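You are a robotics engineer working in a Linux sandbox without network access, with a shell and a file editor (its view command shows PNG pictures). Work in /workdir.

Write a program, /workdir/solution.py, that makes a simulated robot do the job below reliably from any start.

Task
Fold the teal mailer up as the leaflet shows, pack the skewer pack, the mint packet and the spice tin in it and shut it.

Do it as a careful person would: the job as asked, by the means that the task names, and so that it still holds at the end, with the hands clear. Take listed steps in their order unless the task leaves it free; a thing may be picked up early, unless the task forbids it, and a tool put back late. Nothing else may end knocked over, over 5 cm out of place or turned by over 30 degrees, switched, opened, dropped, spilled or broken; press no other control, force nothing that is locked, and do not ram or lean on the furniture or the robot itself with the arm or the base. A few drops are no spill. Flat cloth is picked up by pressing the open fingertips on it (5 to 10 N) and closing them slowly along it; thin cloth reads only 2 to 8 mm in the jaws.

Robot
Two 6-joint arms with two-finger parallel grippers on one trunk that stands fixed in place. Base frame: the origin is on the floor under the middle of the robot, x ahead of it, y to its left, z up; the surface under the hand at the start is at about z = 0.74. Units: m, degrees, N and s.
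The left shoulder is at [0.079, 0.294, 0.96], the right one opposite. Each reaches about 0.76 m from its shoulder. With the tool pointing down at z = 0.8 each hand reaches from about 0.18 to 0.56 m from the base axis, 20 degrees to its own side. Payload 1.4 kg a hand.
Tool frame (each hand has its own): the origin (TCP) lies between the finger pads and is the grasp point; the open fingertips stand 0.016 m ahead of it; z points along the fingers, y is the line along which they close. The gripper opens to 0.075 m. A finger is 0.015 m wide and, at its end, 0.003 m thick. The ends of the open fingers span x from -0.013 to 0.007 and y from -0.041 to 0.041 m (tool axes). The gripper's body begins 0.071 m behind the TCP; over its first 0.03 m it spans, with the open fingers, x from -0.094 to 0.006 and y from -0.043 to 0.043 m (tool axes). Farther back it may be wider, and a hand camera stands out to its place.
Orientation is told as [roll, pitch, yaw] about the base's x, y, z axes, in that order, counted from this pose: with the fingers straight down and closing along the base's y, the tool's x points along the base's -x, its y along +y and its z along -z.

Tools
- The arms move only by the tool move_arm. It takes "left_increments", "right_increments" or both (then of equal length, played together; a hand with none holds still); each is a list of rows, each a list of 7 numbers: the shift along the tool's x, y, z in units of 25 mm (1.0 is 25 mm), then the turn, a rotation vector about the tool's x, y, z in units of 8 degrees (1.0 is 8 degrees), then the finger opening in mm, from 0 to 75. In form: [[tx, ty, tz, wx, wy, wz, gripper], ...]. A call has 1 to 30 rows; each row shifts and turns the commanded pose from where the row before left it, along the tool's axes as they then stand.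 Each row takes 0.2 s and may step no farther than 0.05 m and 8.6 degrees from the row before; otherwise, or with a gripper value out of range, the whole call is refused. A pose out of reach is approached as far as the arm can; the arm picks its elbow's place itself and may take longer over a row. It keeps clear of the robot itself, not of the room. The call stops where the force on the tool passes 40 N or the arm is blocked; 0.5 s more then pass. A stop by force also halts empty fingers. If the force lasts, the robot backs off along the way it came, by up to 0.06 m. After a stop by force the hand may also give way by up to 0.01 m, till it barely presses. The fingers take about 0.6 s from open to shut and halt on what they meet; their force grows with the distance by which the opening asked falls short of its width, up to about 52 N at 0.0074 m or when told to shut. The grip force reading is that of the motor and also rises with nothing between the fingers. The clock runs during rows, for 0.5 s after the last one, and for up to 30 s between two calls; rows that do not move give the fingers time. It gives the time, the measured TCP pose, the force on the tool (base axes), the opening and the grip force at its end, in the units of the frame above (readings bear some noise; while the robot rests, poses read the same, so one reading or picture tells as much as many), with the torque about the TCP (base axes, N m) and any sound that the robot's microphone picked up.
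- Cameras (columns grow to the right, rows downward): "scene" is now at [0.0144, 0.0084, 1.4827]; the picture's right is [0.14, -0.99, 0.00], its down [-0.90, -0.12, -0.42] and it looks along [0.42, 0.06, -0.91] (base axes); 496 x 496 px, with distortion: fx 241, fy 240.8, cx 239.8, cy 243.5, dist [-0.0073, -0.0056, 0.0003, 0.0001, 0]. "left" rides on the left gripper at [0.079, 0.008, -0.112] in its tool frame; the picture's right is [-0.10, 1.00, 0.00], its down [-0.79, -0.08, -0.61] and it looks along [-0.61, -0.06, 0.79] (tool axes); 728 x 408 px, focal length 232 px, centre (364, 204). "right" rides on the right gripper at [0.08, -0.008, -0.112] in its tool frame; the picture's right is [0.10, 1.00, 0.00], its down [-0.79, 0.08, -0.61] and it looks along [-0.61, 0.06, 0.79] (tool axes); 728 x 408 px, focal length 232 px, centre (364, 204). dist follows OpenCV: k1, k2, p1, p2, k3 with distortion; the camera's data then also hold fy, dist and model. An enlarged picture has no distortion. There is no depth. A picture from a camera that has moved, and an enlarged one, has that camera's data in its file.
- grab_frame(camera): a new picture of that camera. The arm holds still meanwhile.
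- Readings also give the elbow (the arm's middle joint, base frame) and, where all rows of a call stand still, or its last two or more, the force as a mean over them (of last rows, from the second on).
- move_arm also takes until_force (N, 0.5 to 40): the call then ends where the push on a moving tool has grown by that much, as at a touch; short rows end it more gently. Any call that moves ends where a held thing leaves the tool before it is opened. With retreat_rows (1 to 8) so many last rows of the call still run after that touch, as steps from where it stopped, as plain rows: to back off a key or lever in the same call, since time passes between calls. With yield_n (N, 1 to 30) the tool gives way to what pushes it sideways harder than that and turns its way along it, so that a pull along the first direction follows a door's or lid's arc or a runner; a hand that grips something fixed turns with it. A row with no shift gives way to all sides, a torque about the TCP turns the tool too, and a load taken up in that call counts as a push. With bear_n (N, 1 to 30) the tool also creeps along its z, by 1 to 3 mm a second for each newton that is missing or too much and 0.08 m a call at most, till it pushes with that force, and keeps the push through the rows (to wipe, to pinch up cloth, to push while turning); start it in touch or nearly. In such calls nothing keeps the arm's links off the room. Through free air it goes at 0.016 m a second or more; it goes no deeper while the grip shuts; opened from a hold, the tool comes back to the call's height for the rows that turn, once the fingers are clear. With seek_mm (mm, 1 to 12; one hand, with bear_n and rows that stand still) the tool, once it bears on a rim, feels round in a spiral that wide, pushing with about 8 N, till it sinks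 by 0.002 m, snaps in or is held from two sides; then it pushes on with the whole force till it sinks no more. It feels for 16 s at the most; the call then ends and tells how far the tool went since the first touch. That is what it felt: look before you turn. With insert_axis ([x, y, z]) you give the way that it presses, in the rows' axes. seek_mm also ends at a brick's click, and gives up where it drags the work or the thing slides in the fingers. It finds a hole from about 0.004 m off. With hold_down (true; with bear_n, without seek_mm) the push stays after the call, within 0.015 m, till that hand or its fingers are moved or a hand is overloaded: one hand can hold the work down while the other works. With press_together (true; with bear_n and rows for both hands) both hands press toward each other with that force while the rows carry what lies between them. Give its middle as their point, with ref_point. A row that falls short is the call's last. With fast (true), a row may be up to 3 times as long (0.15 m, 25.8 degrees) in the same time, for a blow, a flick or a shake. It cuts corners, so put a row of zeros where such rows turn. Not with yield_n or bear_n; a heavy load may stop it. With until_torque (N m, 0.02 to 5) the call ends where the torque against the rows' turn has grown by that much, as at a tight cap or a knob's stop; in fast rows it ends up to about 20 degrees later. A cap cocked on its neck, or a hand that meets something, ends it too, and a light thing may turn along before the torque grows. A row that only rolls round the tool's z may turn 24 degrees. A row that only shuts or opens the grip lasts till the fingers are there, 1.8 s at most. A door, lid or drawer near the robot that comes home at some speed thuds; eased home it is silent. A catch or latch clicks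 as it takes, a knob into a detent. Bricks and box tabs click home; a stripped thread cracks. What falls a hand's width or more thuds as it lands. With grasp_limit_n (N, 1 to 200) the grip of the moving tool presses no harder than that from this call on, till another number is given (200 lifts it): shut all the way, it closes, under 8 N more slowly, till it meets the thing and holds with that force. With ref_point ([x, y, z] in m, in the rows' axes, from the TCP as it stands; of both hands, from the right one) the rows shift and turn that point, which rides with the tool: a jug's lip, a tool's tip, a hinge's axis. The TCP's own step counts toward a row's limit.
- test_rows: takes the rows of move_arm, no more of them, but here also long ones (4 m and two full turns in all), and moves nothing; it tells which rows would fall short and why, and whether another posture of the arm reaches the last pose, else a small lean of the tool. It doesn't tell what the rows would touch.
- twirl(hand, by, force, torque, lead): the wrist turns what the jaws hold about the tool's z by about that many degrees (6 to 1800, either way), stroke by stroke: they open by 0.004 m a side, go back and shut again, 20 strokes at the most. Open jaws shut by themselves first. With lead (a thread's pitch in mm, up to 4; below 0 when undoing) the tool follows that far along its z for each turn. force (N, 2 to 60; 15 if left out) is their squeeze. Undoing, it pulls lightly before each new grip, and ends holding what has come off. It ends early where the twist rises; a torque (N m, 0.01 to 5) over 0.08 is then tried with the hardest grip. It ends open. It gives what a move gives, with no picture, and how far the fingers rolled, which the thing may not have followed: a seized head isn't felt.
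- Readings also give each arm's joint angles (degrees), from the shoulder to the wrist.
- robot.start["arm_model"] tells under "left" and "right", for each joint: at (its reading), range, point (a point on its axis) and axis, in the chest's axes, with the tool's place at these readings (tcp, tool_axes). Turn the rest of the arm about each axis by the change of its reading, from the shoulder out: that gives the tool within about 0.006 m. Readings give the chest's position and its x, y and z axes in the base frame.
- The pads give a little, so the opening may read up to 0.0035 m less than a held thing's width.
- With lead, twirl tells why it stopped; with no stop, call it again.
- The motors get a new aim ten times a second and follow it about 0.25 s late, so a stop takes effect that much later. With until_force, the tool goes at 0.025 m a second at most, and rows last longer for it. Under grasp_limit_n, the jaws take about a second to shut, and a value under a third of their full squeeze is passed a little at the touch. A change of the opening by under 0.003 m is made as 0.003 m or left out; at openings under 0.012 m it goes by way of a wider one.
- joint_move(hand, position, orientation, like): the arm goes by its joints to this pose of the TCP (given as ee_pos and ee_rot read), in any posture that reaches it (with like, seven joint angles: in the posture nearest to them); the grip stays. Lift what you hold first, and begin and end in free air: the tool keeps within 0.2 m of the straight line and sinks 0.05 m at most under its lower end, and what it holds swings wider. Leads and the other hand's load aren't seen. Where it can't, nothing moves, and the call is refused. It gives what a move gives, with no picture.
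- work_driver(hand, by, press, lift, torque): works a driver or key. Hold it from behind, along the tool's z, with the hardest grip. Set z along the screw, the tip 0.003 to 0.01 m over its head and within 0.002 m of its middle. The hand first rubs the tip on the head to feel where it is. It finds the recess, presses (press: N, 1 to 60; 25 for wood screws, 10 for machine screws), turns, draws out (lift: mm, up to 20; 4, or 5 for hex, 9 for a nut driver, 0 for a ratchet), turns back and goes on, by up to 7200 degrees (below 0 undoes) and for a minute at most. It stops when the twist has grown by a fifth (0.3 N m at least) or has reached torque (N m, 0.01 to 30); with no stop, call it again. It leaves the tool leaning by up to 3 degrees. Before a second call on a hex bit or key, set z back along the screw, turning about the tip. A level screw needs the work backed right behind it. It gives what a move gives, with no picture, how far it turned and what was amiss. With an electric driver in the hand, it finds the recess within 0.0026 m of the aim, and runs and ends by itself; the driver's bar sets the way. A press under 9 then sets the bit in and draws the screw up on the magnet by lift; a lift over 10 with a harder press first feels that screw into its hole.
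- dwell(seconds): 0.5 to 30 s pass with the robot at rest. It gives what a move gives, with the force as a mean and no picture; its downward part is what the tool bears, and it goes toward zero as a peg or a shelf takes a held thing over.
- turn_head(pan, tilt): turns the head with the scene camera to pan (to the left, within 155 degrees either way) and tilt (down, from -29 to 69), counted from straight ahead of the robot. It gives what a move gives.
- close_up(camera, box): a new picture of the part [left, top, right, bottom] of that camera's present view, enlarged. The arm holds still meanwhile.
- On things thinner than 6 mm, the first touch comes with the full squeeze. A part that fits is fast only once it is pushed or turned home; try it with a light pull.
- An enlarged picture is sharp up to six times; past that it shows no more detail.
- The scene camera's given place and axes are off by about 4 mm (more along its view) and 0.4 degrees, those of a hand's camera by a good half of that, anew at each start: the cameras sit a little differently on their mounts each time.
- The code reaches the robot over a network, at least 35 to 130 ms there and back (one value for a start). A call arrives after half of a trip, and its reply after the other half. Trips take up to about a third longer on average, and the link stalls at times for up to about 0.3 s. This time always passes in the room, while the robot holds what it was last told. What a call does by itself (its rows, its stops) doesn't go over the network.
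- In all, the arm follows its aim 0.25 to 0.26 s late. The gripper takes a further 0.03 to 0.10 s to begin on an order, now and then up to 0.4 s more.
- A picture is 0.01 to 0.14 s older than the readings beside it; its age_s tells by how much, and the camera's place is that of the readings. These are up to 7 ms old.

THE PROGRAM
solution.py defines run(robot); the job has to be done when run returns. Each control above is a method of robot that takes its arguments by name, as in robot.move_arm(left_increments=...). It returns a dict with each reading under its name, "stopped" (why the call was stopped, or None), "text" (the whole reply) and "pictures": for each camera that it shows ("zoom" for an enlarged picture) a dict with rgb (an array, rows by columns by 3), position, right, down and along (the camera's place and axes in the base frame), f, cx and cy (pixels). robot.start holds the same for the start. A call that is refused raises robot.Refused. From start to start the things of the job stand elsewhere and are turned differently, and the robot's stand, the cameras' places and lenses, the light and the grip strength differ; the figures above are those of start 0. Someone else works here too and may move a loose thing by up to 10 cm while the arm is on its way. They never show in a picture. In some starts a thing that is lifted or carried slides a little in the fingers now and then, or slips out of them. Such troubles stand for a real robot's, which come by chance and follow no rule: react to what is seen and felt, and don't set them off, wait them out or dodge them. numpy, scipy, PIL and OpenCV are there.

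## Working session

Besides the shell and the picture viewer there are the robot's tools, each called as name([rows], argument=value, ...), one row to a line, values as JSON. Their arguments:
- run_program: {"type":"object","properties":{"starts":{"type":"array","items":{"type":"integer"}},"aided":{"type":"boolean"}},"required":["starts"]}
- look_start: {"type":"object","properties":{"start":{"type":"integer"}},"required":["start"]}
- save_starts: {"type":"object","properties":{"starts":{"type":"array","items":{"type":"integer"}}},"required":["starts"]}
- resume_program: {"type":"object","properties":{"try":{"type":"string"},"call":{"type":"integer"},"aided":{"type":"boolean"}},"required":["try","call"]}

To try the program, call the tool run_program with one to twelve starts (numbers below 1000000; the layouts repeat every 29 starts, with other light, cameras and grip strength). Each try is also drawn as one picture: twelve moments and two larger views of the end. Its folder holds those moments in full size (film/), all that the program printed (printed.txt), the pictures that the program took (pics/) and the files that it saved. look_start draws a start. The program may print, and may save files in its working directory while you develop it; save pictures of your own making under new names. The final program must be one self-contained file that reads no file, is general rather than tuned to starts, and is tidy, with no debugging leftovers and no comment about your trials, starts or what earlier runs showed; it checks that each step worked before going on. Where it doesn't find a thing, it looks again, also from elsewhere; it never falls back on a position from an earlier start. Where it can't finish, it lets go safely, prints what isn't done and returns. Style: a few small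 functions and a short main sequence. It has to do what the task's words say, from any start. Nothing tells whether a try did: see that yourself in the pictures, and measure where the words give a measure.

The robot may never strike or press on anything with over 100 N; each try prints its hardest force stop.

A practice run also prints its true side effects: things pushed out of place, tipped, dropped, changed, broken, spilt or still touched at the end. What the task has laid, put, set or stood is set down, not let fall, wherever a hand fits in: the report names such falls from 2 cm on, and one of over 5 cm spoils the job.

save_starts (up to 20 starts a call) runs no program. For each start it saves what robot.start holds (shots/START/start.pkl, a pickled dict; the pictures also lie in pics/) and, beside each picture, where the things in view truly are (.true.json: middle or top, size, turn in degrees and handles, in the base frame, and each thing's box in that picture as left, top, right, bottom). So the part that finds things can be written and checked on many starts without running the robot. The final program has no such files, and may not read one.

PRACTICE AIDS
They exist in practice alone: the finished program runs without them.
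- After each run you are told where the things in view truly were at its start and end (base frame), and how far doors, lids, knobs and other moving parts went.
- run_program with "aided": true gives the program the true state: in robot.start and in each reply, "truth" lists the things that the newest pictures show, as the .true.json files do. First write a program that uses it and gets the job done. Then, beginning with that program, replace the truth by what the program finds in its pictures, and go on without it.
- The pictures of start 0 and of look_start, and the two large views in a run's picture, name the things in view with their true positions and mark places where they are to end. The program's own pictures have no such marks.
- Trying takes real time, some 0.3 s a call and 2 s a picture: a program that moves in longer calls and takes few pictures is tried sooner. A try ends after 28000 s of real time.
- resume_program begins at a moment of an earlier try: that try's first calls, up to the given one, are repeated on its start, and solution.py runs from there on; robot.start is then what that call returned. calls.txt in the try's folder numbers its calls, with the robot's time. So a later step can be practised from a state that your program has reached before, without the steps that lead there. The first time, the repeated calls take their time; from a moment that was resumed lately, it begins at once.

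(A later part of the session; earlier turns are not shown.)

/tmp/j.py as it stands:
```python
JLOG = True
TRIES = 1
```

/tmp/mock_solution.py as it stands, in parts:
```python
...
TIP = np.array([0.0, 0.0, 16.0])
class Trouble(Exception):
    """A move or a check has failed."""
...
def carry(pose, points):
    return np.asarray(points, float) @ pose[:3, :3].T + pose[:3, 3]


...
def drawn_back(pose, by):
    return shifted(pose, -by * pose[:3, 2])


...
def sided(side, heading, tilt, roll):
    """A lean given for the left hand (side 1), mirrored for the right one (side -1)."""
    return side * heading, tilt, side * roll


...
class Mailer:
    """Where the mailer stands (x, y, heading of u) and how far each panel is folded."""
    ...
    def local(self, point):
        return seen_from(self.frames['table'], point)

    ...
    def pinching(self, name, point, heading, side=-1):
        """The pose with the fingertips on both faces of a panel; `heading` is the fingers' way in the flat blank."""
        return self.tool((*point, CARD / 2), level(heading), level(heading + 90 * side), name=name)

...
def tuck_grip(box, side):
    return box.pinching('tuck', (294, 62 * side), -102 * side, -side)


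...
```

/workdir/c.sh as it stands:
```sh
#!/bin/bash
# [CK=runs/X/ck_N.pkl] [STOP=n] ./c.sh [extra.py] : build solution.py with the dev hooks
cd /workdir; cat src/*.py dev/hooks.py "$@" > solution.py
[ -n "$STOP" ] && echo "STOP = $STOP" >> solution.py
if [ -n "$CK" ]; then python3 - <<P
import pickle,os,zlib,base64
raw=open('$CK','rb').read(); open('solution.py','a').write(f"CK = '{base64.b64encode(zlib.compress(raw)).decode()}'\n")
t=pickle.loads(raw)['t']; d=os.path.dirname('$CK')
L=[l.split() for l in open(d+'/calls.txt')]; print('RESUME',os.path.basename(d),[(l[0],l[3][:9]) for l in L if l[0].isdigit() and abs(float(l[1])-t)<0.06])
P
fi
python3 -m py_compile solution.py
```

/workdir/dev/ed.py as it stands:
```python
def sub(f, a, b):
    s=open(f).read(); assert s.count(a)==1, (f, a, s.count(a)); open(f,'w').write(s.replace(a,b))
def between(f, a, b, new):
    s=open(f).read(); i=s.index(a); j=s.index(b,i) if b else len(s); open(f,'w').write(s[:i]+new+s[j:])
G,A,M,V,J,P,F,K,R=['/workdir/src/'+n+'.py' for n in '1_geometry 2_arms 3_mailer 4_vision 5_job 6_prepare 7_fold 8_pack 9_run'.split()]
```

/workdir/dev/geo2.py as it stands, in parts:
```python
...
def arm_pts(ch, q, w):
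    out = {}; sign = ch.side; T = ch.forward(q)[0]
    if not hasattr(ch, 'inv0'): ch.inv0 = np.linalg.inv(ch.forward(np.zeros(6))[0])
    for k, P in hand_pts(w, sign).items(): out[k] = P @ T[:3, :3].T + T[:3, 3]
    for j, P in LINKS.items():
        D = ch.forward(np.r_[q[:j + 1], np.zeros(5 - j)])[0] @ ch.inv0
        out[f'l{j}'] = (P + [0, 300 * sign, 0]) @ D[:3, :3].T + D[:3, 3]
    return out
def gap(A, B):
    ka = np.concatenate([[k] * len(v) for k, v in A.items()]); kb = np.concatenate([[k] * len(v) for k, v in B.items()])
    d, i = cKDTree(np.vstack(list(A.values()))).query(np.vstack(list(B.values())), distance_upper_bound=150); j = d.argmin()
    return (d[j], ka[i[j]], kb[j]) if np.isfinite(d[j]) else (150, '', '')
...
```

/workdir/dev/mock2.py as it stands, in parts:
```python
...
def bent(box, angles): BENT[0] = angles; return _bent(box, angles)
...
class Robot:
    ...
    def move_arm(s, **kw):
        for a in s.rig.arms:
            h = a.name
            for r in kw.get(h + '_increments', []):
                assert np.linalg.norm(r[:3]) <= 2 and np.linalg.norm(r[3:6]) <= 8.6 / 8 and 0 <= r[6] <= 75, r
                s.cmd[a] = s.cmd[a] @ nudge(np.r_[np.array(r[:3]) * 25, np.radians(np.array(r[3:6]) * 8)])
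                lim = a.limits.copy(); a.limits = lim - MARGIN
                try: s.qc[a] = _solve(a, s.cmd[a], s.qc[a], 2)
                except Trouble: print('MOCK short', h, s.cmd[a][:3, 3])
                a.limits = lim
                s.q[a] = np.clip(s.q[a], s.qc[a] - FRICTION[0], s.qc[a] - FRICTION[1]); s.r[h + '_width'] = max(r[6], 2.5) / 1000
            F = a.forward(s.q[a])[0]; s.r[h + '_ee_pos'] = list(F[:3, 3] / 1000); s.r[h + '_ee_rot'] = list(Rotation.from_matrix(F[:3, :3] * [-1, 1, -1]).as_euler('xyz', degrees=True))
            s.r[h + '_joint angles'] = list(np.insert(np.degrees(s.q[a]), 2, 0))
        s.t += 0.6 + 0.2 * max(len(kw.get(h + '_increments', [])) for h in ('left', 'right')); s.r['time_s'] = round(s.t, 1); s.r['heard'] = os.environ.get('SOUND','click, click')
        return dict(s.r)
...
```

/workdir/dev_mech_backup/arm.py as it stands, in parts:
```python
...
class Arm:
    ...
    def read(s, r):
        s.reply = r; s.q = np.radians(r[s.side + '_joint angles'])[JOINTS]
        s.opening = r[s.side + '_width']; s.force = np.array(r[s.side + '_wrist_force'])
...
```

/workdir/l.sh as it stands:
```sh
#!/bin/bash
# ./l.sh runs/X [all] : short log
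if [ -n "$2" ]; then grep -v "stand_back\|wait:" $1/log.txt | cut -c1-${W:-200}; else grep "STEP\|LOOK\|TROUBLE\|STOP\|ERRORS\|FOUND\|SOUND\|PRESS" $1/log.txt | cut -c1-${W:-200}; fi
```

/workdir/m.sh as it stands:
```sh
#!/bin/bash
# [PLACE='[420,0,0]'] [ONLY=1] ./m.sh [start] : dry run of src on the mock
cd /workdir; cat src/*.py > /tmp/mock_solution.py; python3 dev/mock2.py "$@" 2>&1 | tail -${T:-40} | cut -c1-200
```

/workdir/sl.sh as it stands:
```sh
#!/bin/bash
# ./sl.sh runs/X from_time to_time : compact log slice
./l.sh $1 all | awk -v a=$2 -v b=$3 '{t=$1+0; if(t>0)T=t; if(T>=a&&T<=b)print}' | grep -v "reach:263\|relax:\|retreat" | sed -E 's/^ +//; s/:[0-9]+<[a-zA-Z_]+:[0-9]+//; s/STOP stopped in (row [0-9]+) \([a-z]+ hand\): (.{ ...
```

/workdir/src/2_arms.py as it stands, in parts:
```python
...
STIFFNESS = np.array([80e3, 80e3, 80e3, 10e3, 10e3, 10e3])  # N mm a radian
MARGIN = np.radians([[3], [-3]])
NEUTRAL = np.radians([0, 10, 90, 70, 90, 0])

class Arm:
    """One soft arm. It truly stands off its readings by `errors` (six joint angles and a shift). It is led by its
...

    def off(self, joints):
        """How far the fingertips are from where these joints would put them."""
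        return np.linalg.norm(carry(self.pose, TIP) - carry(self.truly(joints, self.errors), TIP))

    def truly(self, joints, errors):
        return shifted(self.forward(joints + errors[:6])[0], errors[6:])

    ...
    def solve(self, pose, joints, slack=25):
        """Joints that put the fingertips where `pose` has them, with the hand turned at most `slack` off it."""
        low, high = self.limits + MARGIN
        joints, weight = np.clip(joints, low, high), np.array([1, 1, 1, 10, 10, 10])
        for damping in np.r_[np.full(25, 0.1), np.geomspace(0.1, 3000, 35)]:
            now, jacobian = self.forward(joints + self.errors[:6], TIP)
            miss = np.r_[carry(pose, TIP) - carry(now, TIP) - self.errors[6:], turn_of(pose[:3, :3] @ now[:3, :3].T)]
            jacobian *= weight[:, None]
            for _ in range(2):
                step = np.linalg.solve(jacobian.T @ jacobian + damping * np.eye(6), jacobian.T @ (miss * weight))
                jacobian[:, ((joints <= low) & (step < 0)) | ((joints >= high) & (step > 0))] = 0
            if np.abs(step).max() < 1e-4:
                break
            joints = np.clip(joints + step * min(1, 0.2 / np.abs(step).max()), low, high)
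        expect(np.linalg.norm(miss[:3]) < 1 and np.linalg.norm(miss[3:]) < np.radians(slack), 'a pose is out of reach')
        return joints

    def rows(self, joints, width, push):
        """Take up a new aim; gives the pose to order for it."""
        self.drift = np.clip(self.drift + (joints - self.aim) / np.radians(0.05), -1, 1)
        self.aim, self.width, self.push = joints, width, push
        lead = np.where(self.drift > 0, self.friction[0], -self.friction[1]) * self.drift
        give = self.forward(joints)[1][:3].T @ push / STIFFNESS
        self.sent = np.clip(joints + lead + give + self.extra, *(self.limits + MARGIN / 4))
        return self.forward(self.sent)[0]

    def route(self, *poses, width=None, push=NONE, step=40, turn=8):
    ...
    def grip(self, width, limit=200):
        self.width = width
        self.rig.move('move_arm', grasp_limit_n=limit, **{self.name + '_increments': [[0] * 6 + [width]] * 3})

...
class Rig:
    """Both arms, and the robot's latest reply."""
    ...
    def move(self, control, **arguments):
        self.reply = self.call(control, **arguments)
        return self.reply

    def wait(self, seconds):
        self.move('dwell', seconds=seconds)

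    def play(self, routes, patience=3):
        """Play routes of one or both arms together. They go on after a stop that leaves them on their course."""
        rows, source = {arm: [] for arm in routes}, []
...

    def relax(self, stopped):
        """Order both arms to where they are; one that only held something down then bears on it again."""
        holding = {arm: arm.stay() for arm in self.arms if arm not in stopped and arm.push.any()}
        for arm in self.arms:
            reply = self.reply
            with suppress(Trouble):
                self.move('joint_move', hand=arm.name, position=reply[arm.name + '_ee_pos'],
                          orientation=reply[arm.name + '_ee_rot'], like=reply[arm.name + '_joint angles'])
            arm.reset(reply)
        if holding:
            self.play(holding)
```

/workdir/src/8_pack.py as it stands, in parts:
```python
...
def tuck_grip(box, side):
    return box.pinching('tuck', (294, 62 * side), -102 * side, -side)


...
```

View /workdir/runs/088_start11/film.png

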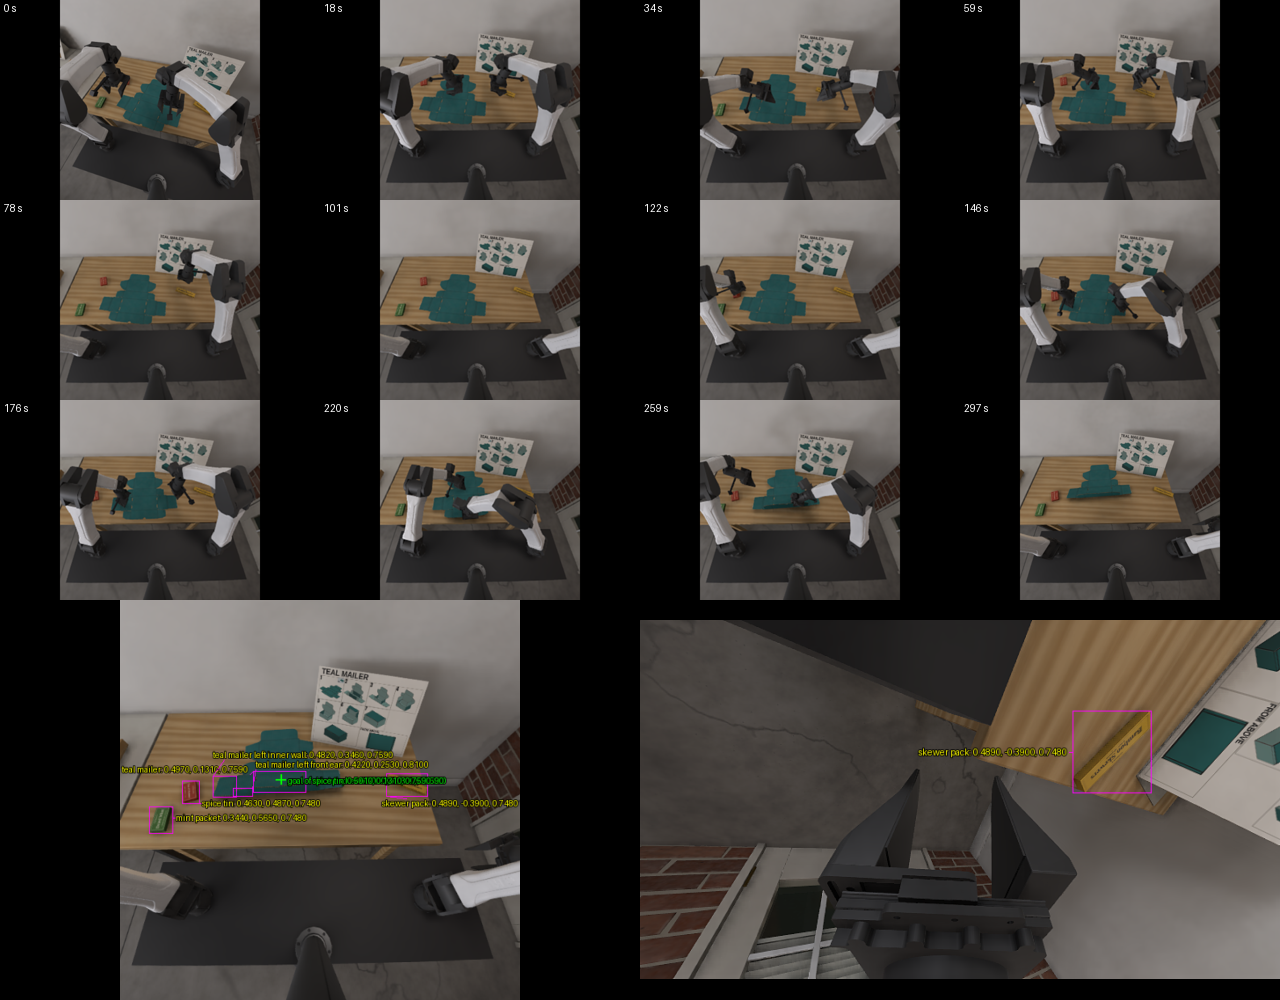

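```bash
cd /workdir && cat > dev/f2.py <<'P'
import sys,glob,pickle,numpy as np,re
src=''.join(open(f).read() for f in sorted(glob.glob('/workdir/src/*.py'))); exec(src); exec(open('/workdir/dev/geo2.py').read())
np.set_printoptions(precision=0,suppress=True,linewidth=200)
def load(d):
    ck=pickle.load(open(d+'/ck_3.pkl','rb'))
    class Old: start=ck['start']
    g=Rig(Old)
    for a,s in zip(g.arms,ck['arms']): a.__dict__.update(s)
    return g,Mailer(ck['box'][0])
def show(a,box,q,tag):
    P=arm_pts(a,q+a.errors[:6],0); P={k:v+a.errors[6:] for k,v in P.items()}
    hand={k:P[k] for k in ('finger','body','cam')}
    print(tag,np.degrees(q),{k:int(v[:,2].min()-740) for k,v in P.items() if k!='l1'},'self',round(gap({'l2':P['l2']},hand)[0]),gap({'l2':P['l2']},hand)[2],'tip',box.local(carry(a.truly(q,a.errors),TIP)),'z',a.truly(q,a.errors)[:3,2]*100)
if __name__=='__main__':
  g,box=load('runs/086_start11'); a=g.right
  for q in ([32,50,88,33,40,-50],[27,83,29,71,25,-54],[27,88,31,84,30,-58],[27,83,24,65,23,-46],[26,91,28,84,27,-52]): show(a,box,np.radians(q),'log')
  for d in ('086_start11','086_start2','086_start1'):
    g,box=load('runs/'+d); a=g.right; q=NEUTRAL
    for ang in np.linspace(62,155,21):
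        q=a.solve(box.bent({'front':ang}).pinching('front',(-107,-50),47),q)
        if ang>120: show(a,box,q,f'{d[-2:]} {ang:.0f}')
P
python3 dev/f2.py
```

```text
log [ 32.  50.  88.  33.  40. -50.] {'finger': 23, 'body': 50, 'cam': 31, 'l2': 214, 'l3': 145} self 5 body tip [-39. -54.  29.] z [-38.  67. -63.]
log [ 27.  83.  29.  71.  25. -54.] {'finger': 33, 'body': 35, 'cam': 9, 'l2': 183, 'l3': 98} self 6 body tip [ 33. -28.  40.] z [-47.  78. -41.]
log [ 27.  88.  31.  84.  30. -58.] {'finger': -3, 'body': -6, 'cam': -4, 'l2': 130, 'l3': 23} self 7 body tip [-23. -63.   1.] z [-61.  67. -43.]
log [ 27.  83.  24.  65.  23. -46.] {'finger': 57, 'body': 59, 'cam': 25, 'l2': 206, 'l3': 135} self 7 body tip [ 60. -11.  64.] z [-41.  83. -38.]
log [ 26.  91.  28.  84.  27. -52.] {'finger': -6, 'body': -14, 'cam': -6, 'l2': 116, 'l3': 9} self 5 body tip [-19. -61.  -2.] z [-59.  71. -39.]
11 122 [ 31.  53.  82.  39.  36. -49.] {'finger': 34, 'body': 53, 'cam': 34, 'l2': 214, 'l3': 142} self 5 body tip [-37. -50.  40.] z [-42.  70. -58.]
11 127 [ 30.  58.  75.  47.  34. -51.] {'finger': 32, 'body': 46, 'cam': 30, 'l2': 204, 'l3': 123} self 6 body tip [-34. -50.  38.] z [-47.  70. -54.]
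11 132 [ 29.  64.  66.  56.  32. -52.] {'finger': 30, 'body': 38, 'cam': 26, 'l2': 193, 'l3': 103} self 3 body tip [-31. -50.  35.] z [-51.  69. -51.]
11 136 [ 29.  70.  56.  65.  30. -55.] {'finger': 27, 'body': 31, 'cam': 22, 'l2': 180, 'l3': 83} self 6 body tip [-29. -50.  33.] z [-55.  69. -47.]
11 141 [ 28.  78.  44.  76.  28. -57.] {'finger': 25, 'body': 23, 'cam': 18, 'l2': 164, 'l3': 61} self 4 body tip [-26. -50.  30.] z [-59.  69. -43.]
11 146 [ 28.  85.  32.  85.  27. -58.] {'finger': 22, 'body': 16, 'cam': 14, 'l2': 150, 'l3': 44} self 7 body tip [-24. -50.  27.] z [-61.  69. -39.]
11 150 [ 27.  87.  31.  85.  25. -55.] {'finger': 19, 'body': 10, 'cam': 11, 'l2': 141, 'l3': 34} self 7 body tip [-22. -50.  24.] z [-60.  71. -37.]
11 155 [ 27.  89.  30.  85.  24. -52.] {'finger': 16, 'body': 4, 'cam': 9, 'l2': 131, 'l3': 24} self 7 body tip [-20. -50.  21.] z [-58.  73. -34.]
t2 122 [ 30.  62.  66.  56.  31. -51.] {'finger': 34, 'body': 53, 'cam': 34, 'l2': 214, 'l3': 139} self 6 body tip [-37. -50.  40.] z [-44.  69. -58.]
t2 127 [ 30.  68.  56.  65.  30. -52.] {'finger': 32, 'body': 46, 'cam': 30, 'l2': 204, 'l3': 121} self 3 body tip [-34. -50.  38.] z [-48.  69. -54.]
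t2 132 [ 29.  76.  42.  76.  28. -54.] {'finger': 30, 'body': 38, 'cam': 26, 'l2': 192, 'l3': 101} self 5 body tip [-31. -50.  35.] z [-52.  68. -51.]
t2 136 [ 28.  83.  30.  85.  26. -54.] {'finger': 27, 'body': 31, 'cam': 22, 'l2': 181, 'l3': 86} self 2 body tip [-29. -50.  33.] z [-54.  69. -48.]
t2 141 [ 28.  85.  28.  85.  24. -51.] {'finger': 24, 'body': 25, 'cam': 19, 'l2': 172, 'l3': 77} self 3 body tip [-26. -50.  30.] z [-54.  71. -45.]
t2 146 [ 27.  87.  26.  85.  22. -48.] {'finger': 22, 'body': 19, 'cam': 15, 'l2': 163, 'l3': 68} self 4 body tip [-24. -50.  27.] z [-53.  73. -42.]
t2 150 [ 26.  89.  24.  85.  21. -45.] {'finger': 19, 'body': 13, 'cam': 11, 'l2': 153, 'l3': 57} self 6 body tip [-22. -50.  24.] z [-52.  76. -39.]
t2 155 [ 26.  91.  22.  85.  19. -41.] {'finger': 15, 'body': 6, 'cam': 8, 'l2': 142, 'l3': 46} self 9 body tip [-20. -50.  21.] z [-51.  78. -36.]
t1 122 [ 20.  50.  88.  55.  36. -64.] {'finger': 34, 'body': 53, 'cam': 34, 'l2': 212, 'l3': 121} self 5 body tip [-37. -50.  40.] z [-40.  71. -58.]
t1 127 [ 19.  56.  80.  63.  35. -66.] {'finger': 32, 'body': 46, 'cam': 30, 'l2': 200, 'l3': 103} self 6 body tip [-34. -50.  38.] z [-44.  71. -54.]
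t1 132 [ 19.  61.  72.  71.  33. -67.] {'finger': 30, 'body': 38, 'cam': 26, 'l2': 187, 'l3': 84} self 4 body tip [-31. -50.  35.] z [-49.  71. -51.]
t1 136 [ 19.  68.  63.  80.  32. -69.] {'finger': 27, 'body': 31, 'cam': 22, 'l2': 173, 'l3': 65} self 6 body tip [-29. -50.  33.] z [-53.  71. -47.]
t1 141 [ 18.  72.  57.  85.  32. -69.] {'finger': 25, 'body': 24, 'cam': 19, 'l2': 161, 'l3': 51} self 4 body tip [-26. -50.  30.] z [-54.  71. -44.]
t1 146 [ 18.  73.  56.  85.  31. -66.] {'finger': 22, 'body': 19, 'cam': 18, 'l2': 154, 'l3': 44} self 5 body tip [-24. -50.  27.] z [-53.  73. -43.]
t1 150 [ 17.  75.  55.  85.  29. -63.] {'finger': 19, 'body': 14, 'cam': 16, 'l2': 146, 'l3': 35} self 6 body tip [-22. -50.  24.] z [-52.  75. -41.]
t1 155 [ 17.  76.  54.  85.  28. -60.] {'finger': 16, 'body': 8, 'cam': 14, 'l2': 137, 'l3': 26} self 6 body tip [-20. -50.  21.] z [-51.  76. -39.]
```

```bash
cd /workdir && grep -a ERRORS runs/084_start3/log.txt runs/084_start25/log.txt | cut -c1-200; python3 - <<'P'
exec(open('dev/ed.py').read())
sub(A,'''    def off(self, joints):''','''    def bounds(self, margin):
        """The joints' ranges, which both the readings and the true angles have to keep."""
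        return np.array([np.maximum(self.limits[0], self.limits[0] - self.errors[:6]) + np.radians(margin),
                         np.minimum(self.limits[1], self.limits[1] - self.errors[:6]) - np.radians(margin)])

    def off(self, joints):''')
sub(A,"low, high = self.limits + MARGIN","low, high = self.bounds(3)")
sub(A,"*(self.limits + MARGIN / 4))","*self.bounds(0.75))")
sub(A,"MARGIN = np.radians([[3], [-3]])\n","")
sub(A,'''        self.move('dwell', seconds=seconds)
''','''        if self.move('dwell', seconds=seconds)['stopped']:
            self.relax(self.arms)
            raise Trouble('the arm stopped while it waited')
''')
P
grep -n "MARGIN" src/*.py dev/mock2.py dev/mockhooks.py | cut -c1-150; sed -i 's/a.limits = lim - MARGIN/a.limits = lim + np.radians([[-3],[3]])/' dev/mock2.py; printf 'JLOG = True\nTRIES = 1\n' > /tmp/j.py; CK=runs/086_start11/ck_3.pkl STOP=4 ./c.sh /tmp/j.py
```

```text
runs/084_start3/log.txt:ERRORS [-0.  -0.1 -0.5  1.9 -0.4  0.3] [-0.6 -1.9 -5.3] [ 0.   0.5 -0.4  3.4  0.5  0.7] [ 5.9 -3.8  1. ] edge 284.0
runs/084_start25/log.txt:ERRORS [ 0.4 -0.2  0.6 -3.   1.6  0.7] [-7.3 -4.6  1.5] [-0.1 -0.5  0.5  2.7  0.1  0.9] [13.2 -2.7 -2.6] edge 292.0
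dev/mock2.py:71:                lim = a.limits.copy(); a.limits = lim - MARGIN
RESUME 086_start11 [('135', 'move_arm')]
```

```bash
cd /workdir && python3 - <<'P'
exec(open('dev/ed.py').read())
sub(A,'''    def wait(self, seconds):
        if self.move('dwell', seconds=seconds)['stopped']:
            self.relax(self.arms)
            raise Trouble('the arm stopped while it waited')
''','''    def in_place(self, control, **arguments):
        if self.move(control, **arguments)['stopped']:
            self.relax()

    def wait(self, seconds):
        self.in_place('dwell', seconds=seconds)
''')
sub(A,"self.rig.move('move_arm', grasp_limit_n","self.rig.in_place('move_arm', grasp_limit_n")
sub(A,"def relax(self, stopped):","def relax(self, stopped=()):")
P
FAST=1 PLACE='[405,60,4]' STEPS='[3,4]' ./m.sh 0; CK=runs/086_start11/ck_3.pkl STOP=4 ./c.sh /tmp/j.py
```

```text
0 edge 204 at [405.  60.   4.]
The mailer is folded, packed and shut.
fold_front_wall leaned 11 right[ 16.  81.  44.  85.  27. -56.] at 1181,1183
mock ok 181 s
RESUME 086_start11 [('135', 'move_arm')]
```

resume_program(try="086_start11", call=135, aided=true)

```text
start 11: the program ran to its end; ended at 283 s after 52 calls; force stops 0; side effects: none; picture: runs/089_start11/film.png
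truly, at the start (base frame, m): teal mailer middle [0.374, 0.175, 0.741], turned -97.0 degrees; skewer pack middle [0.488, -0.242, 0.748], turned -116.0 degrees; teal mailer inside top [0.378, 0.175, 0.743], turned -97.0 degrees; mint packet middle [0.344, 0.565, 0.748], turned 4.0 degrees; spice tin middle [0.61, 0.451, 0.748], turned -164.0 degrees; teal mailer right front ear middle [0.264, 0.06, 0.741], turned to -0.0 degrees (shut 90.0, open 0.0); teal mailer right wall top middle [0.353, -0.001, 0.741], turned to 0.0 degrees (shut 90.0, open 0.0); teal mailer right outer wall middle [0.358, 0.037, 0.741], turned to 0.0 degrees (shut 90.0, open 0.0); teal mailer right inner wall middle [0.349, -0.039, 0.741], turned to 0.0 degrees (shut 90.0, open 0.0); teal mailer left front ear middle [0.294, 0.313, 0.741], turned to -0.0 degrees (shut 90.0, open 0.0); teal mailer left outer wall middle [0.39, 0.314, 0.741], turned to 0.0 degrees (shut 90.0, open 0.0); teal mailer left wall top middle [0.395, 0.352, 0.741], turned to 0.0 degrees (shut 90.0, open 0.0); teal mailer left inner wall middle [0.399, 0.39, 0.741], turned to 0.0 degrees (shut 90.0, open 0.0); teal mailer front wall middle [0.278, 0.187, 0.741], turned to 0.0 degrees (shut 90.0, open 0.0); teal mailer right back ear middle [0.454, 0.038, 0.741], turned to 0.0 degrees (shut 90.0, open 0.0); teal mailer left back ear middle [0.484, 0.291, 0.741], turned to 0.0 degrees (shut 90.0, open 0.0)
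truly, at the end (base frame, m): teal mailer middle [0.432, 0.073, 0.757], turned -86.0 degrees; skewer pack middle [0.489, -0.39, 0.748], turned -117.0 degrees; teal mailer inside top [0.436, 0.073, 0.758], turned -86.0 degrees; mint packet middle [0.344, 0.565, 0.748], turned 4.0 degrees; spice tin middle [0.463, 0.487, 0.748], turned -162.0 degrees; teal mailer right front ear middle [0.384, -0.058, 0.807], turned to -1.2 degrees (shut 90.0, open 0.0); teal mailer left inner wall middle [0.418, 0.289, 0.758], turned to -0.0 degrees (shut 90.0, open 0.0); teal mailer left wall top middle [0.42, 0.251, 0.758], turned to 0.3 degrees (shut 90.0, open 0.0); teal mailer front wall middle [0.377, 0.069, 0.807], turned to 82.9 degrees (shut 90.0, open 0.0); teal mailer left outer wall middle [0.423, 0.212, 0.757], turned to 0.5 degrees (shut 90.0, open 0.0); teal mailer left front ear middle [0.368, 0.197, 0.806], turned to -1.3 degrees (shut 90.0, open 0.0); teal mailer left back ear middle [0.517, 0.206, 0.742], turned to 1.2 degrees (shut 90.0, open 0.0); teal mailer right outer wall middle [0.441, -0.066, 0.757], turned to -0.0 degrees (shut 90.0, open 0.0); teal mailer right wall top middle [0.443, -0.104, 0.757], turned to -0.2 degrees (shut 90.0, open 0.0); teal mailer right inner wall middle [0.446, -0.143, 0.757], turned to -0.1 degrees (shut 90.0, open 0.0); teal mailer left lid wing middle [0.614, 0.204, 0.742], turned to 1.1 degrees (shut 90.0, open 0.0)
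truly, parts that move: teal mailer right front ear turns from 90 (shut) to 0 (open) degrees: -0 at the start, -11.6 to -0 on the way, -1.2 at the end; teal mailer right wall top turns from 90 (shut) to 0 (open) degrees: 0 at the start, -0.2 to 0 on the way, -0.2 at the end; teal mailer right outer wall turns from 90 (shut) to 0 (open) degrees: 0 at the start, 0 to 1.8 on the way, -0 at the end; teal mailer right inner wall turns from 90 (shut) to 0 (open) degrees: 0 at the start, -0.1 to 0.1 on the way, -0.1 at the end; teal mailer left front ear turns from 90 (shut) to 0 (open) degrees: -0 at the start, -10.8 to -0 on the way, -1.3 at the end; teal mailer left outer wall turns from 90 (shut) to 0 (open) degrees: 0 at the start, 0 to 1.7 on the way, 0.5 at the end; teal mailer left wall top turns from 90 (shut) to 0 (open) degrees: 0 at the start, 0 to 0.4 on the way, 0.3 at the end; teal mailer left inner wall turns from 90 (shut) to 0 (open) degrees: 0 at the start, 0 to 0 on the way, -0 at the end
Not done: fold the back wall, centre the mailer, fold the left ears, fold the right ears, square the walls up, lock the left wall, lock the right wall, pack the skewer pack, pack the mint packet, pack the spice tin, fold the tuck flap, fold the left wing, fold the right wing, shut the lid
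```

```bash
cd /workdir && W=200 ./sl.sh runs/089_start11 257 300 | grep -v "stand_by\|raise_front"; s=5; t=$(grep -a "STEP 14 " runs/086_start$s/log.txt | cut -d' ' -f1); W=150 ./sl.sh runs/086_start$s $t 3000 | grep -v "^[0-9]* reach\|stand_by\|ease\|insist" | head -90
```

```text
257 ease L p108,-3,8 e2,-3,3 w0 F-8,3,5 q13,56,82,19,49,-12 sent13,57,84,18,50,-12 |
259 fold_front_wall:1180 L p82,203,120 e6,3,-5 w0 F-1,0,-5 q-12,39,82,57,46,-43 sent-13,38,80,60,45,-46 | front=43 x=410 y=74 base=14
261 follow R p-57,-49,44 e4,1,-3 w3 F-5,-2,3 q39,29,122,-7,54,-47 sent38,31,121,-1,54,-45 | front=79 x=415 base=8
262 follow R p-35,-55,27 e5,-5,-15 w3 F-8,-3,3 q32,50,88,32,41,-50 sent31,52,87,35,41,-50 | front=114 lO=0 rO=0 x=426 y=70 base=1
264 follow R p4,-38,35 e27,12,8 w3 F-20,-4,11 q28,80,37,73,27,-55 sent27,84,38,78,31,-55 | front=139 rFE=-3 x=432 y=74
265 follow R p12,-31,31 e33,19,10 w3 F-19,-3,14 q27,83,34,70,22,-49 sent26,88,35,78,27,-50 | front=142 lFE=-8 rFE=-8 x=444 y=81 yaw=-1
278 follow R p-62,-61,33 e-9,-11,-13 w2 F7,3,-3 q35,36,111,11,48,-46 sent36,34,112,8,50,-45 | front=79 back=18 lFE=-1 lO=2 rFE=-1 x=448 y=87 yaw=5 base=18
278 ease R p-40,-49,49 e13,1,3 w2 F9,4,-2 q35,34,110,6,48,-46 sent36,32,112,6,48,-45 | front=82 back=16 x=440 y=80 base=13
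280 let_go R p-44,-50,47 e10,0,1 w40 F7,3,-3 q35,34,111,6,48,-46 sent36,32,112,6,48,-45 | front=84 lO=0 x=431 y=73 base=11
281 let_go R p-43,-93,87 e3,1,0 w40 F0,1,-4 q29,27,110,20,45,-54 sent29,26,109,22,44,-55 | base=14
282 ease R p-45,-94,88 e1,0,1 w40 F-1,2,-5 q29,27,110,21,45,-54 sent29,26,109,22,44,-55 |
283 lift R p-38,-91,166 e8,3,9 w40 F-2,1,-3 q29,19,102,34,45,-54 sent29,19,101,37,44,-55 |
283 LOOK check_front_wall:1189 [423.3  80.    4.3] d-9,7,0 base=15 front=83 back=14 | 
885 LOOK lies_in_box [434.6   1.    0.4] d-6,1,-1 front=90 back=88 lFE=90 lBE=90 lW=10 lO=89 lT=91(80) lI=90(100) rFE=90 rBE=90
885 STEP 14 fold the tuck flap
888 LOOK fold_tuck:1524 [434.8   1.1   0.3] d-6,1,-1 front=90 back=89 lFE=90 lBE=90 lW=11 lO=89 lT=91(80) lI=90(100) rFE=90 rBE=90 rO=89 rT=91(81) rI=
892 take_tuck R p73,-137,269 e8,-2,20 w36 F-10,5,-3 |
902 pinch R p65,-61,258 e0,1,24 w2 F-12,1,0 |
904 follow R p32,-63,251 e-8,-1,22 w2 F4,-2,8 | lid=5 tuck=19
906 follow R p18,-62,228 e-7,0,13 w2 F0,-3,9 | tuck=56 base=4 skz=756 skt=4 mix=442 miz=772 mit=4 spx=443 spz=788 spt=4
907 follow R p13,-61,197 e-6,1,2 w2 F0,-2,7 | lid=2 tuck=88 base=6 skt=6 mit=6 spt=6
909 follow R p18,-61,182 e-3,1,1 w2 F-6,1,8 | tuck=103 x=446 yaw=3 base=4 skx=449 skw=-96 skt=4 mix=447 miw=-80 mit=4 spx=448 spz
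918 follow R p27,-62,225 e-3,0,10 w2 F-2,2,0 | lid=-2 tuck=64 y=3 yaw=1 sky=0 skz=753 skw=-98 miy=5 miz=769 miw=-82 spy=5 spz=785
920 let_go R p31,-65,233 e1,-3,18 w36 F-1,2,-4 |
922 let_go R p22,-145,250 e6,-5,26 w36 F0,3,-5 |
922 LOOK check_tuck:1538 [448.1   1.9   0.6] d-7,1,0 front=91 back=89 tuck=59 lFE=90 lBE=90 lW=10 lO=89 lT=91(80) lI=90(100) rFE=90 rBE=90 rO=89 rT=91
922 STEP 15 fold the left wing
933 take_tuck R p24,-136,249 e5,-1,26 w36 F-6,1,1 |
943 pinch R p30,-62,229 e-3,0,14 w0 F0,-1,3 | tuck=55
TROUBLE the fingers missed the tuck flap pinch
960 LOOK check_wing:1556 [452.1  21.1   4. ] d-6,1,0 front=91 back=89 tuck=55 lFE=90 lBE=90 lW=10 lO=89 lT=91(80) lI=90(100) rFE=90 rBE=90 rO=89 rT=91
TROUBLE a wing has not stayed in check_wing:1557
979 LOOK bring [452.   20.9   4. ] d-6,1,0 front=91 back=89 tuck=55 lFE=90 lBE=90 lW=10 lO=89 lT=91(80) lI=90(100) rFE=90 rBE=90 rO=8
979 LOOK bring [452.1  20.8   4. ] d-6,1,0 front=91 back=89 tuck=55 lFE=90 lBE=90 lW=10 lO=89 lT=91(80) lI=90(100) rFE=90 rBE=90 rO=8
985 haul L p-52,111,140 e1,-4,3 w40 F-6,2,0 |
987 haul L p-64,22,106 e-5,-3,-2 w40 F-8,5,-1 |
996 pinch L p-60,1,53 e0,1,0 w3 F2,0,0 | front=90
1002 let_go L p-67,-3,54 e-6,-3,1 w40 F2,0,-4 | skx=440
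1003 let_go L p-63,23,109 e-4,-2,1 w40 F-2,-1,-3 | tuck=58
1004 haul L p-58,112,142 e2,-3,5 w40 F7,-2,2 |
1011 LOOK bring [432.    0.3   0.2] d-7,1,0 front=91 back=89 tuck=57 lFE=90 lBE=90 lW=10 lO=89 lT=91(80) lI=89(100) rFE=90 rBE=90 rO=
1011 LOOK bring [431.9   0.3   0.2] d-7,1,0 front=91 back=89 tuck=57 lFE=90 lBE=90 lW=10 lO=89 lT=91(80) lI=90(100) rFE=90 rBE=90 rO=
1020 take_tuck R p16,-132,216 e-3,4,-8 w36 F-8,2,1 |
1026 pinch R p33,-62,216 e1,0,1 w2 F-2,1,1 |
1027 fold_wing:1549 R p33,-63,215 e1,-1,0 w2 F-3,1,2 |
1027 LOOK fold_wing:1550 [431.8   0.1   0.1] d-7,1,0 front=91 back=89 tuck=57 lFE=90 lBE=90 lW=10 lO=89 lT=90(80) lI=89(100) rFE=90 rBE=90 rO=89 rT=90
1029 push_flap L p112,172,146 e1,0,-6 w0 F-9,-2,1 |
1034 follow L p70,134,129 e-2,0,1 w0 F11,2,-3 |
1036 follow L p36,126,131 e-5,-1,2 w0 F10,3,-3 | lW=47
1038 follow L p18,91,135 e-5,-6,6 w0 F8,3,-3 | lW=92
1040 follow L p32,65,139 e2,-2,10 w0 F7,0,-3 | lW=128 sky=-4
1041 follow L p47,56,131 e3,1,3 w0 F0,3,4 | lW=146 y=-2 yaw=-1 skx=442 skw=-100 miy=0 spy=0 spw=-82
1053 follow L p29,129,128 e-2,1,0 w0 F-8,-4,2 | lid=-2 lW=86
1054 push_flap L p33,189,150 e2,1,1 w0 F-7,-4,2 |
1056 let_go R p37,-64,217 e5,-2,2 w36 F-1,1,-4 |
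1058 let_go R p23,-142,230 e5,-2,6 w36 F3,2,-5 |
1058 LOOK check_wing:1556 [435.4  -1.3  -1. ] d-7,2,0 front=91 back=89 tuck=58 lFE=90 lBE=90 lW=87 lO=89 lT=90(80) lI=89(100) rFE=90 rBE=90 rO=89 rT=9
1058 STEP 16 fold the right wing
1070 take_tuck L p20,137,222 e0,2,-2 w36 F-8,-2,1 |
1075 pinch L p34,63,216 e1,1,1 w2 F-1,-1,0 |
1076 fold_wing:1549 L p35,64,214 e2,2,-1 w2 F-2,-3,0 |
1076 LOOK fold_wing:1550 [435.3  -1.3  -1. ] d-7,2,0 front=91 back=89 tuck=57 lFE=90 lBE=90 lW=87 lO=89 lT=91(80) lI=90(100) rFE=90 rBE=90 rO=89 rT=91
1078 push_flap R p123,-178,152 e11,-5,0 w0 F-9,2,0 |
1085 follow R p70,-130,126 e-1,4,-1 w0 F13,-2,-3 | back=90 rW=8
1087 follow R p37,-128,130 e-4,-1,1 w0 F10,-5,-2 | tuck=56 rW=40 x=439 skx=441 mix=438 miw=-84 spx=438
1089 follow R p16,-91,133 e-7,6,4 w0 F8,-3,-3 | rW=96
1091 follow R p31,-64,135 e0,3,6 w0 F7,-1,-4 | rW=133 spx=440
1092 follow R p45,-54,129 e1,1,1 w0 F0,-2,4 | rW=156 x=442 skx=443 mix=441
1104 follow R p26,-126,124 e-6,2,-5 w0 F-9,4,2 | rW=91
1105 push_flap R p30,-188,144 e-1,0,-5 w0 F-6,4,0 |
1108 let_go L p35,65,217 e2,3,1 w36 F0,0,-4 |
1109 let_go L p25,141,234 e6,1,9 w36 F0,-2,-5 |
1109 LOOK check_wing:1556 [435.8  -0.4  -1. ] d-6,2,0 front=91 back=89 tuck=56 lFE=90 lBE=90 lW=87 lO=89 lT=91(80) lI=90(100) rFE=90 rBE=90 rW=91 rO=8
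1109 STEP 17 shut the lid
1116 LOOK shut_lid:1580 [435.5  -0.5  -1. ] d-6,1,0 front=91 back=89 tuck=56 lFE=90 lBE=90 lW=86 lO=89 lT=91(80) lI=90(100) rFE=90 rBE=90 rW=91 rO=89 
1121 lead_tuck_in R p32,0,260 e-1,0,-8 w52 F-5,-8,-3 |
1128 follow R p38,-1,221 e-4,-1,-8 w52 F5,4,1 |
1130 follow R p28,3,186 e1,3,-1 w52 F-9,-9,1 | tuck=78
1133 follow R p23,4,178 e15,4,22 w46 F0,2,11 | lid=2 tuck=120
1134 follow R p0,1,145 e-1,1,-2 w36 F7,7,4 | lid=4 tuck=138 x=445 skx=447 mix=444 miw=-82
1136 follow R p-20,-2,118 e-4,-2,-10 w36 F10,10,0 | lid=-1 tuck=73 x=447 skx=449 mix=446 spx=446
1138 follow R p-29,-1,103 e-3,-1,-5 w36 F6,8,0 |
1140 follow R p-33,-2,89 e-1,-2,-5 w39 F5,4,-1 |
1141 shut_lid:1590 R p-46,2,85 e-1,2,-6 w48 F-5,-8,0 |
1143 shut_lid:1590 R p-56,-4,69 e-2,-4,-9 w60 F1,0,4 |
1144 shut_lid:1590 R p-63,-5,51 e-5,-5,-12 w66 F2,0,3 |
1145 shut_lid:1590 R p-70,-10,33 e-11,-10,-27 w66 F1,0,2 |
1146 shut_lid:1590 R p-77,-11,20 e-18,-11,-40 w66 F2,0,5 | x=440 skx=442 mix=439 spx=439
1159 lift R p-50,5,159 e9,5,9 w66 F1,-1,-3 |
1179 LOOK check_lid:1605 [436.4  -1.2  -0.5] d-4,1,0 front=89 back=88 tuck=71 lFE=90 lBE=90 lW=86 lO=89 lT=91(80) lI=90(100) rFE=90 rBE=90 rW=90 rO=89
TROUBLE the lid is not shut check_lid:1606
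1196 LOOK shut_lid:1580 [436.5  -1.1  -0.4] d-3,1,0 front=90 back=88 tuck=71 lFE=90 lBE=90 lW=86 lO=89 lT=91(80) lI=89(100) rFE=90 rBE=90 rW=90 rO=89 
1201 lead_tuck_in R p26,2,260 e1,2,1 w52 F-5,-8,-4 |
1205 follow R p32,-1,202 e-5,-1,-17 w52 F0,-1,4 | lid=5 tuck=105
1207 follow R p22,-1,173 e-4,-1,-14 w52 F-9,-8,0 | lid=9 tuck=120
1210 follow R p17,1,158 e11,1,2 w46 F-2,-2,5 | lid=12 tuck=123
1212 follow R p12,2,149 e13,2,2 w34 F5,5,3 | lid=20 tuck=135  STOP the held thing left th
1214 follow R p7,2,147 e7,2,1 w34 F8,5,4 | lid=23
1216 follow R p-10,2,131 e7,2,4 w34 F8,8,4 | lid=39 tuck=133 lW=88
1218 follow R p-22,1,114 e5,1,7 w34 F5,8,3 | lid=53
1220 follow R p-29,1,99 e4,1,6 w38 F2,4,3 | lid=63 tuck=127 y=-4 sky=-6
1222 shut_lid:1590 R p-38,0,91 e9,0,1 w47 F-2,-4,2 | lid=68 tuck=108
1223 shut_lid:1590 R p-47,-1,74 e7,0,-3 w60 F2,0,5 | lid=78 tuck=99 x=438 skx=439 mix=436 miy=-2 spx=436 spy=-2
```

```bash
cd /workdir && grep -a ERRORS runs/086_start5/log.txt; cat > dev/f3.py <<'P'
exec(open('dev/f2.py').read().split("if __name__")[0])
import os
for d in ('086_start5','086_start1','086_start11','086_start15'):
    g,_=load('runs/'+d)
    for a in g.arms:
      for x,t in ((435,0),(435,57),(448,57)):
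        box=Mailer([x,1,0]).bent({'back':89,'tuck':t}); q=a.solve(box.hand((-40,215*a.side,140),sided(a.side,-60,42,-75)),NEUTRAL); a.aim=q
        T=tuck_grip(box,a.side); R=a.route(drawn_back(T,75),T,step=15)
        print(d,a.name,x,t,np.degrees(R[-6][0]),np.degrees(R[-1][0]), np.degrees(a.errors[:6]))
P
python3 dev/f3.py
```

```text
ERRORS [-0.3 -0.6  0.3 -1.8 -0.7 -3. ] [-11.5  -2.2  -2.1] [ 0.1 -0.6  0.1 -2.9  1.4  3.3] [-19.2   2.1  -2.6] edge 236.0
086_start5 left 435 0 [ -1.  46.  57.  84.  13. -92.] [  9.  36.  81.  32.  15. -52.] [-0. -1.  0. -2. -1. -3.]
086_start5 left 435 57 [ -1.  14. 129. -13.  12. -91.] [ 11.  21. 130. -40.  22. -71.] [-0. -1.  0. -2. -1. -3.]
086_start5 left 448 57 [ -1.  17. 126. -13.  12. -91.] [ 11.  23. 126. -38.  22. -71.] [-0. -1.  0. -2. -1. -3.]
086_start5 right 435 0 [ -1.  48.  54.  85.  11. -96.] [  8.  37.  79.  34.  13. -58.] [ 0. -1.  0. -3.  1.  3.]
086_start5 right 435 57 [ -1.  16. 128. -13.  10. -96.] [ 11.  22. 128. -38.  20. -77.] [ 0. -1.  0. -3.  1.  3.]
086_start5 right 448 57 [ -1.  18. 124. -12.  10. -96.] [ 10.  24. 124. -36.  20. -77.] [ 0. -1.  0. -3.  1.  3.]
086_start1 left 435 0 [ -2.  37.  72.  75.  10. -95.] [  8.  27.  94.  21.  12. -52.] [ 0. -0.  1.  5.  2. -3.]
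086_start1 left 435 57 [ -3.   7. 136. -16.   8. -95.] [ 11.  14. 138. -49.  20. -71.] [ 0. -0.  1.  5.  2. -3.]
086_start1 left 448 57 [ -2.   9. 133. -16.   8. -94.] [ 10.  16. 135. -48.  19. -71.] [ 0. -0.  1.  5.  2. -3.]
086_start1 right 435 0 [ -1.  41.  67.  77.  12. -92.] [  9.  32.  88.  25.  15. -52.] [ 0. -0. -0. -0.  0. -0.]
086_start1 right 435 57 [ -1.  11. 134. -18.  11. -91.] [ 12.  18. 134. -43.  22. -73.] [ 0. -0. -0. -0.  0. -0.]
086_start1 right 448 57 [ -1.  13. 131. -17.  11. -91.] [ 11.  20. 130. -41.  22. -73.] [ 0. -0. -0. -0.  0. -0.]
086_start11 left 435 0 [ -0.  47.  56.  84.  11. -92.] [  9.  36.  80.  32.  13. -52.] [-1. -1.  0. -1.  1. -3.]
086_start11 left 435 57 [ -1.  15. 128. -14.  10. -91.] [ 11.  21. 129. -40.  21. -71.] [-1. -1.  0. -1.  1. -3.]
086_start11 left 448 57 [ -1.  17. 125. -13.  10. -91.] [ 11.  23. 126. -39.  20. -72.] [-1. -1.  0. -1.  1. -3.]
086_start11 right 435 0 [ -1.  37.  72.  70.  13. -94.] [  9.  28.  93.  18.  15. -52.] [ 0. -1.  0.  6. -1.  0.]
086_start11 right 435 57 [ -2.   8. 136. -22.  12. -94.] [ 12.  15. 137. -50.  23. -73.] [ 0. -1.  0.  6. -1.  0.]
086_start11 right 448 57 [ -2.  10. 133. -22.  12. -93.] [ 11.  17. 134. -49.  23. -73.] [ 0. -1.  0.  6. -1.  0.]
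086_start15 left 435 0 [ -1.  39.  69.  77.  10. -94.] [  9.  30.  90.  24.  13. -51.] [-0. -1.  1.  2.  2. -3.]
086_start15 left 435 57 [ -2.   9. 134. -16.   9. -93.] [ 11.  16. 136. -46.  20. -71.] [-0. -1.  1.  2.  2. -3.]
086_start15 left 448 57 [ -1.  12. 131. -16.   9. -93.] [ 11.  18. 133. -44.  20. -71.] [-0. -1.  1.  2.  2. -3.]
086_start15 right 435 0 [ -2.  37.  73.  73.  10. -96.] [  8.  27.  94.  20.  13. -53.] [ 1. -1.  1.  4.  2. -0.]
086_start15 right 435 57 [ -3.   7. 137. -18.   9. -95.] [ 11.  14. 138. -48.  21. -73.] [ 1. -1.  1.  4.  2. -0.]
086_start15 right 448 57 [ -2.   9. 134. -18.   9. -95.] [ 10.  16. 135. -47.  20. -73.] [ 1. -1.  1.  4.  2. -0.]
```

```bash
cd /workdir && for d in runs/084_start* runs/086_start*; do echo -n "${d#runs/} "; grep -a "pinch.*take_tuck" $d/log.txt | grep -ao " [LR] p[-0-9,]* e[-0-9,]*" | sed 's/ p[-0-9,]*//' | tr '\n' ' '; echo; done; grep -a "reach.*take_tuck" runs/086_start5/log.txt | head -17 | cut -c1-120
```

```text
084_start0  R e-1,0,0  R e1,0,1  L e0,0,0 
084_start13  R e-2,0,0  R e-1,0,0  L e-2,-1,0 
084_start14  R e0,-2,0  R e1,-1,-1  R e0,1,1  L e0,0,3 
084_start16  R e0,-1,1  R e1,-1,0  R e-2,0,0  L e1,0,0 
084_start22  R e-1,0,3  R e1,0,2  L e1,1,1  L e-2,0,2  L e2,0,3  L e-1,0,1  L e0,0,2 
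084_start24  R e2,0,1  R e1,0,-1  R e-1,-1,0  L e-1,-1,-1 
084_start25  R e4,1,3  R e3,0,1  R e0,0,1  R e1,0,0  R e0,0,2  L e2,0,1  L e0,0,1  L e1,0,0 
084_start3  R e0,0,-1  R e2,0,1  L e0,0,-1 
084_start6  R e-1,0,1  R e0,-1,0  R e0,0,2  L e2,-1,3  L e2,0,1 
084_start8  R e1,0,1  R e2,0,1  L e0,0,0 
086_start1  R e-1,0,-2  R e1,0,-1  L e0,-1,0 
086_start10 
086_start11  R e0,-1,0  R e0,1,4  L e-1,0,0 
086_start12 
086_start15  R e1,1,0  R e0,0,-1  L e2,0,1 
086_start17  R e1,0,0  R e0,-1,0  L e-1,0,-1 
086_start18 
086_start2  R e0,-1,-1  R e-1,0,2  L e0,0,-2 
086_start4  R e0,1,0  R e3,-1,1  L e0,0,-1 
086_start5  R e0,1,24  R e-3,0,14  R e1,0,1  L e1,1,1 
086_start7  R e-1,-1,1  R e-2,1,0  L e2,1,-1 
086_start9  R e1,1,0  R e2,0,4  L e-1,-1,0 
  894 reach:253<take_tuck:1518 R p66,-62,262 e1,0,28 w36 F12,-4,0 |
  895 reach:263<take_tuck:1518 R p69,-62,261 e4,0,27 w36 F-6,2,0 |
  896 reach:263<take_tuck:1518 R p66,-62,258 e0,0,24 w36 F-6,2,0 |
  897 reach:263<take_tuck:1518 R p66,-62,258 e0,0,24 w36 F-7,1,0 |
  898 reach:263<take_tuck:1518 R p66,-62,259 e1,0,25 w36 F-7,2,-1 |
  898 reach:263<take_tuck:1518 R p65,-61,258 e0,1,24 w36 F-7,2,-1 |
  899 reach:263<take_tuck:1518 R p65,-61,257 e0,1,23 w36 F-10,1,-2 |
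  900 reach:263<take_tuck:1518 R p66,-61,258 e0,1,24 w36 F-9,2,-2 |
  935 reach:253<take_tuck:1518 R p35,-64,239 e3,-2,24 w36 F-8,-2,2 | lid=0 x=458 y=19 yaw=4 skx=460 sky=16 skw=-95 mix=4
  936 reach:263<take_tuck:1518 R p36,-64,240 e4,-2,25 w36 F2,-2,3 | tuck=57
  937 reach:263<take_tuck:1518 R p29,-60,235 e-4,2,21 w36 F1,-2,4 | sky=18
  938 reach:263<take_tuck:1518 R p31,-66,231 e-2,-4,17 w36 F-8,0,2 |
  938 reach:263<take_tuck:1518 R p33,-63,235 e0,-1,21 w36 F-8,-3,1 |
  939 reach:263<take_tuck:1518 R p34,-61,240 e2,1,25 w36 F-7,-2,0 |
  940 reach:263<take_tuck:1518 R p33,-63,238 e1,-1,24 w36 F2,-1,4 |
  941 reach:263<take_tuck:1518 R p30,-61,232 e-2,1,18 w36 F2,-1,3 |
  1022 reach:253<take_tuck:1518 R p25,-56,207 e-6,6,-9 w36 F-6,-2,3 |
```

```bash
cd /workdir && cat >> dev/mockhooks.py <<'P'
if os.environ.get('J6'):
    _reach=Arm.reach; J6={}
    def reach(a,*k,**kw):
        _reach(a,*k,**kw); f=sys._getframe(1)
        while f.f_code.co_name in ('press','pin'): f=f.f_back
        key=f.f_code.co_name; q=np.degrees(a.aim); m=min(q[4],180-q[4])
        if m<J6.get(key,(999,))[0]: J6[key]=(m,q.round())
    Arm.reach=reach
    import atexit; atexit.register(lambda:[print(k,v[1]) for k,v in J6.items()])
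P
J6=1 FAST=1 ./m.sh 0 | tail -24; sed -i 's/(294, 62 \* side), -102 \* side/(294, 62 * side), -113 * side/' src/8_pack.py; J6=1 STATE=1 PLACE='[435,0,0]' STEPS='[14,15,16]' ./m.sh 0 | grep -v "body 90\|finger 90"
```

```text
0 edge 204 at [425.   0.   0.] skew>[ 340. -400.] mint>[385. 415.] spic>[280. 490.] s3/380/362
The mailer is folded, packed and shut.
fold_front_wall leaned 11 right[ 16.  81.  44.  85.  27. -56.] at 1181,1183
mock ok 843 s
slide [ 20.  11. 143.  21.  92. -53.]
fold_front_wall [22. 63. 64. 26. 54. -9.]
raise_front_edge [ 52.  31. 116.  28.  96. -38.]
fold_back_wall [-3. 63. 78. -2. 33. 25.]
fold_ears [ 38.  40. 102.  12.  80. -53.]
push_flap [ 1. 56. 70. 36. 30. 22.]
pin_base [ 32.  36. 113.   1.  71. -49.]
raise_side_edge [ 5. 43. 95. 42. 82.  5.]
roll_side [-16.  40. 135. -35.  41.  20.]
take [-23.  33. 115.  32.  70. -90.]
set_down [ 40.  44.  92.  23.  83. -41.]
take_tuck [  8.  40.  74.  37.  14. -52.]
lead_tuck_in [ 49.  32.  77.  33. 125. -54.]
check_lid [ -3.  24. 123.  22.  34. -77.]
0 edge 204 at [435.   0.   0.]
The mailer is folded, packed and shut.
fold_tuck leaned 8 right[  16.   36.  144.  -85.   37. -104.] at 1555,1557
mock ok 113 s
take_tuck [ 11.  42.  62.  57.  24. -64.]
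push_flap [ 1. 56. 68. 37. 30. 22.]
```

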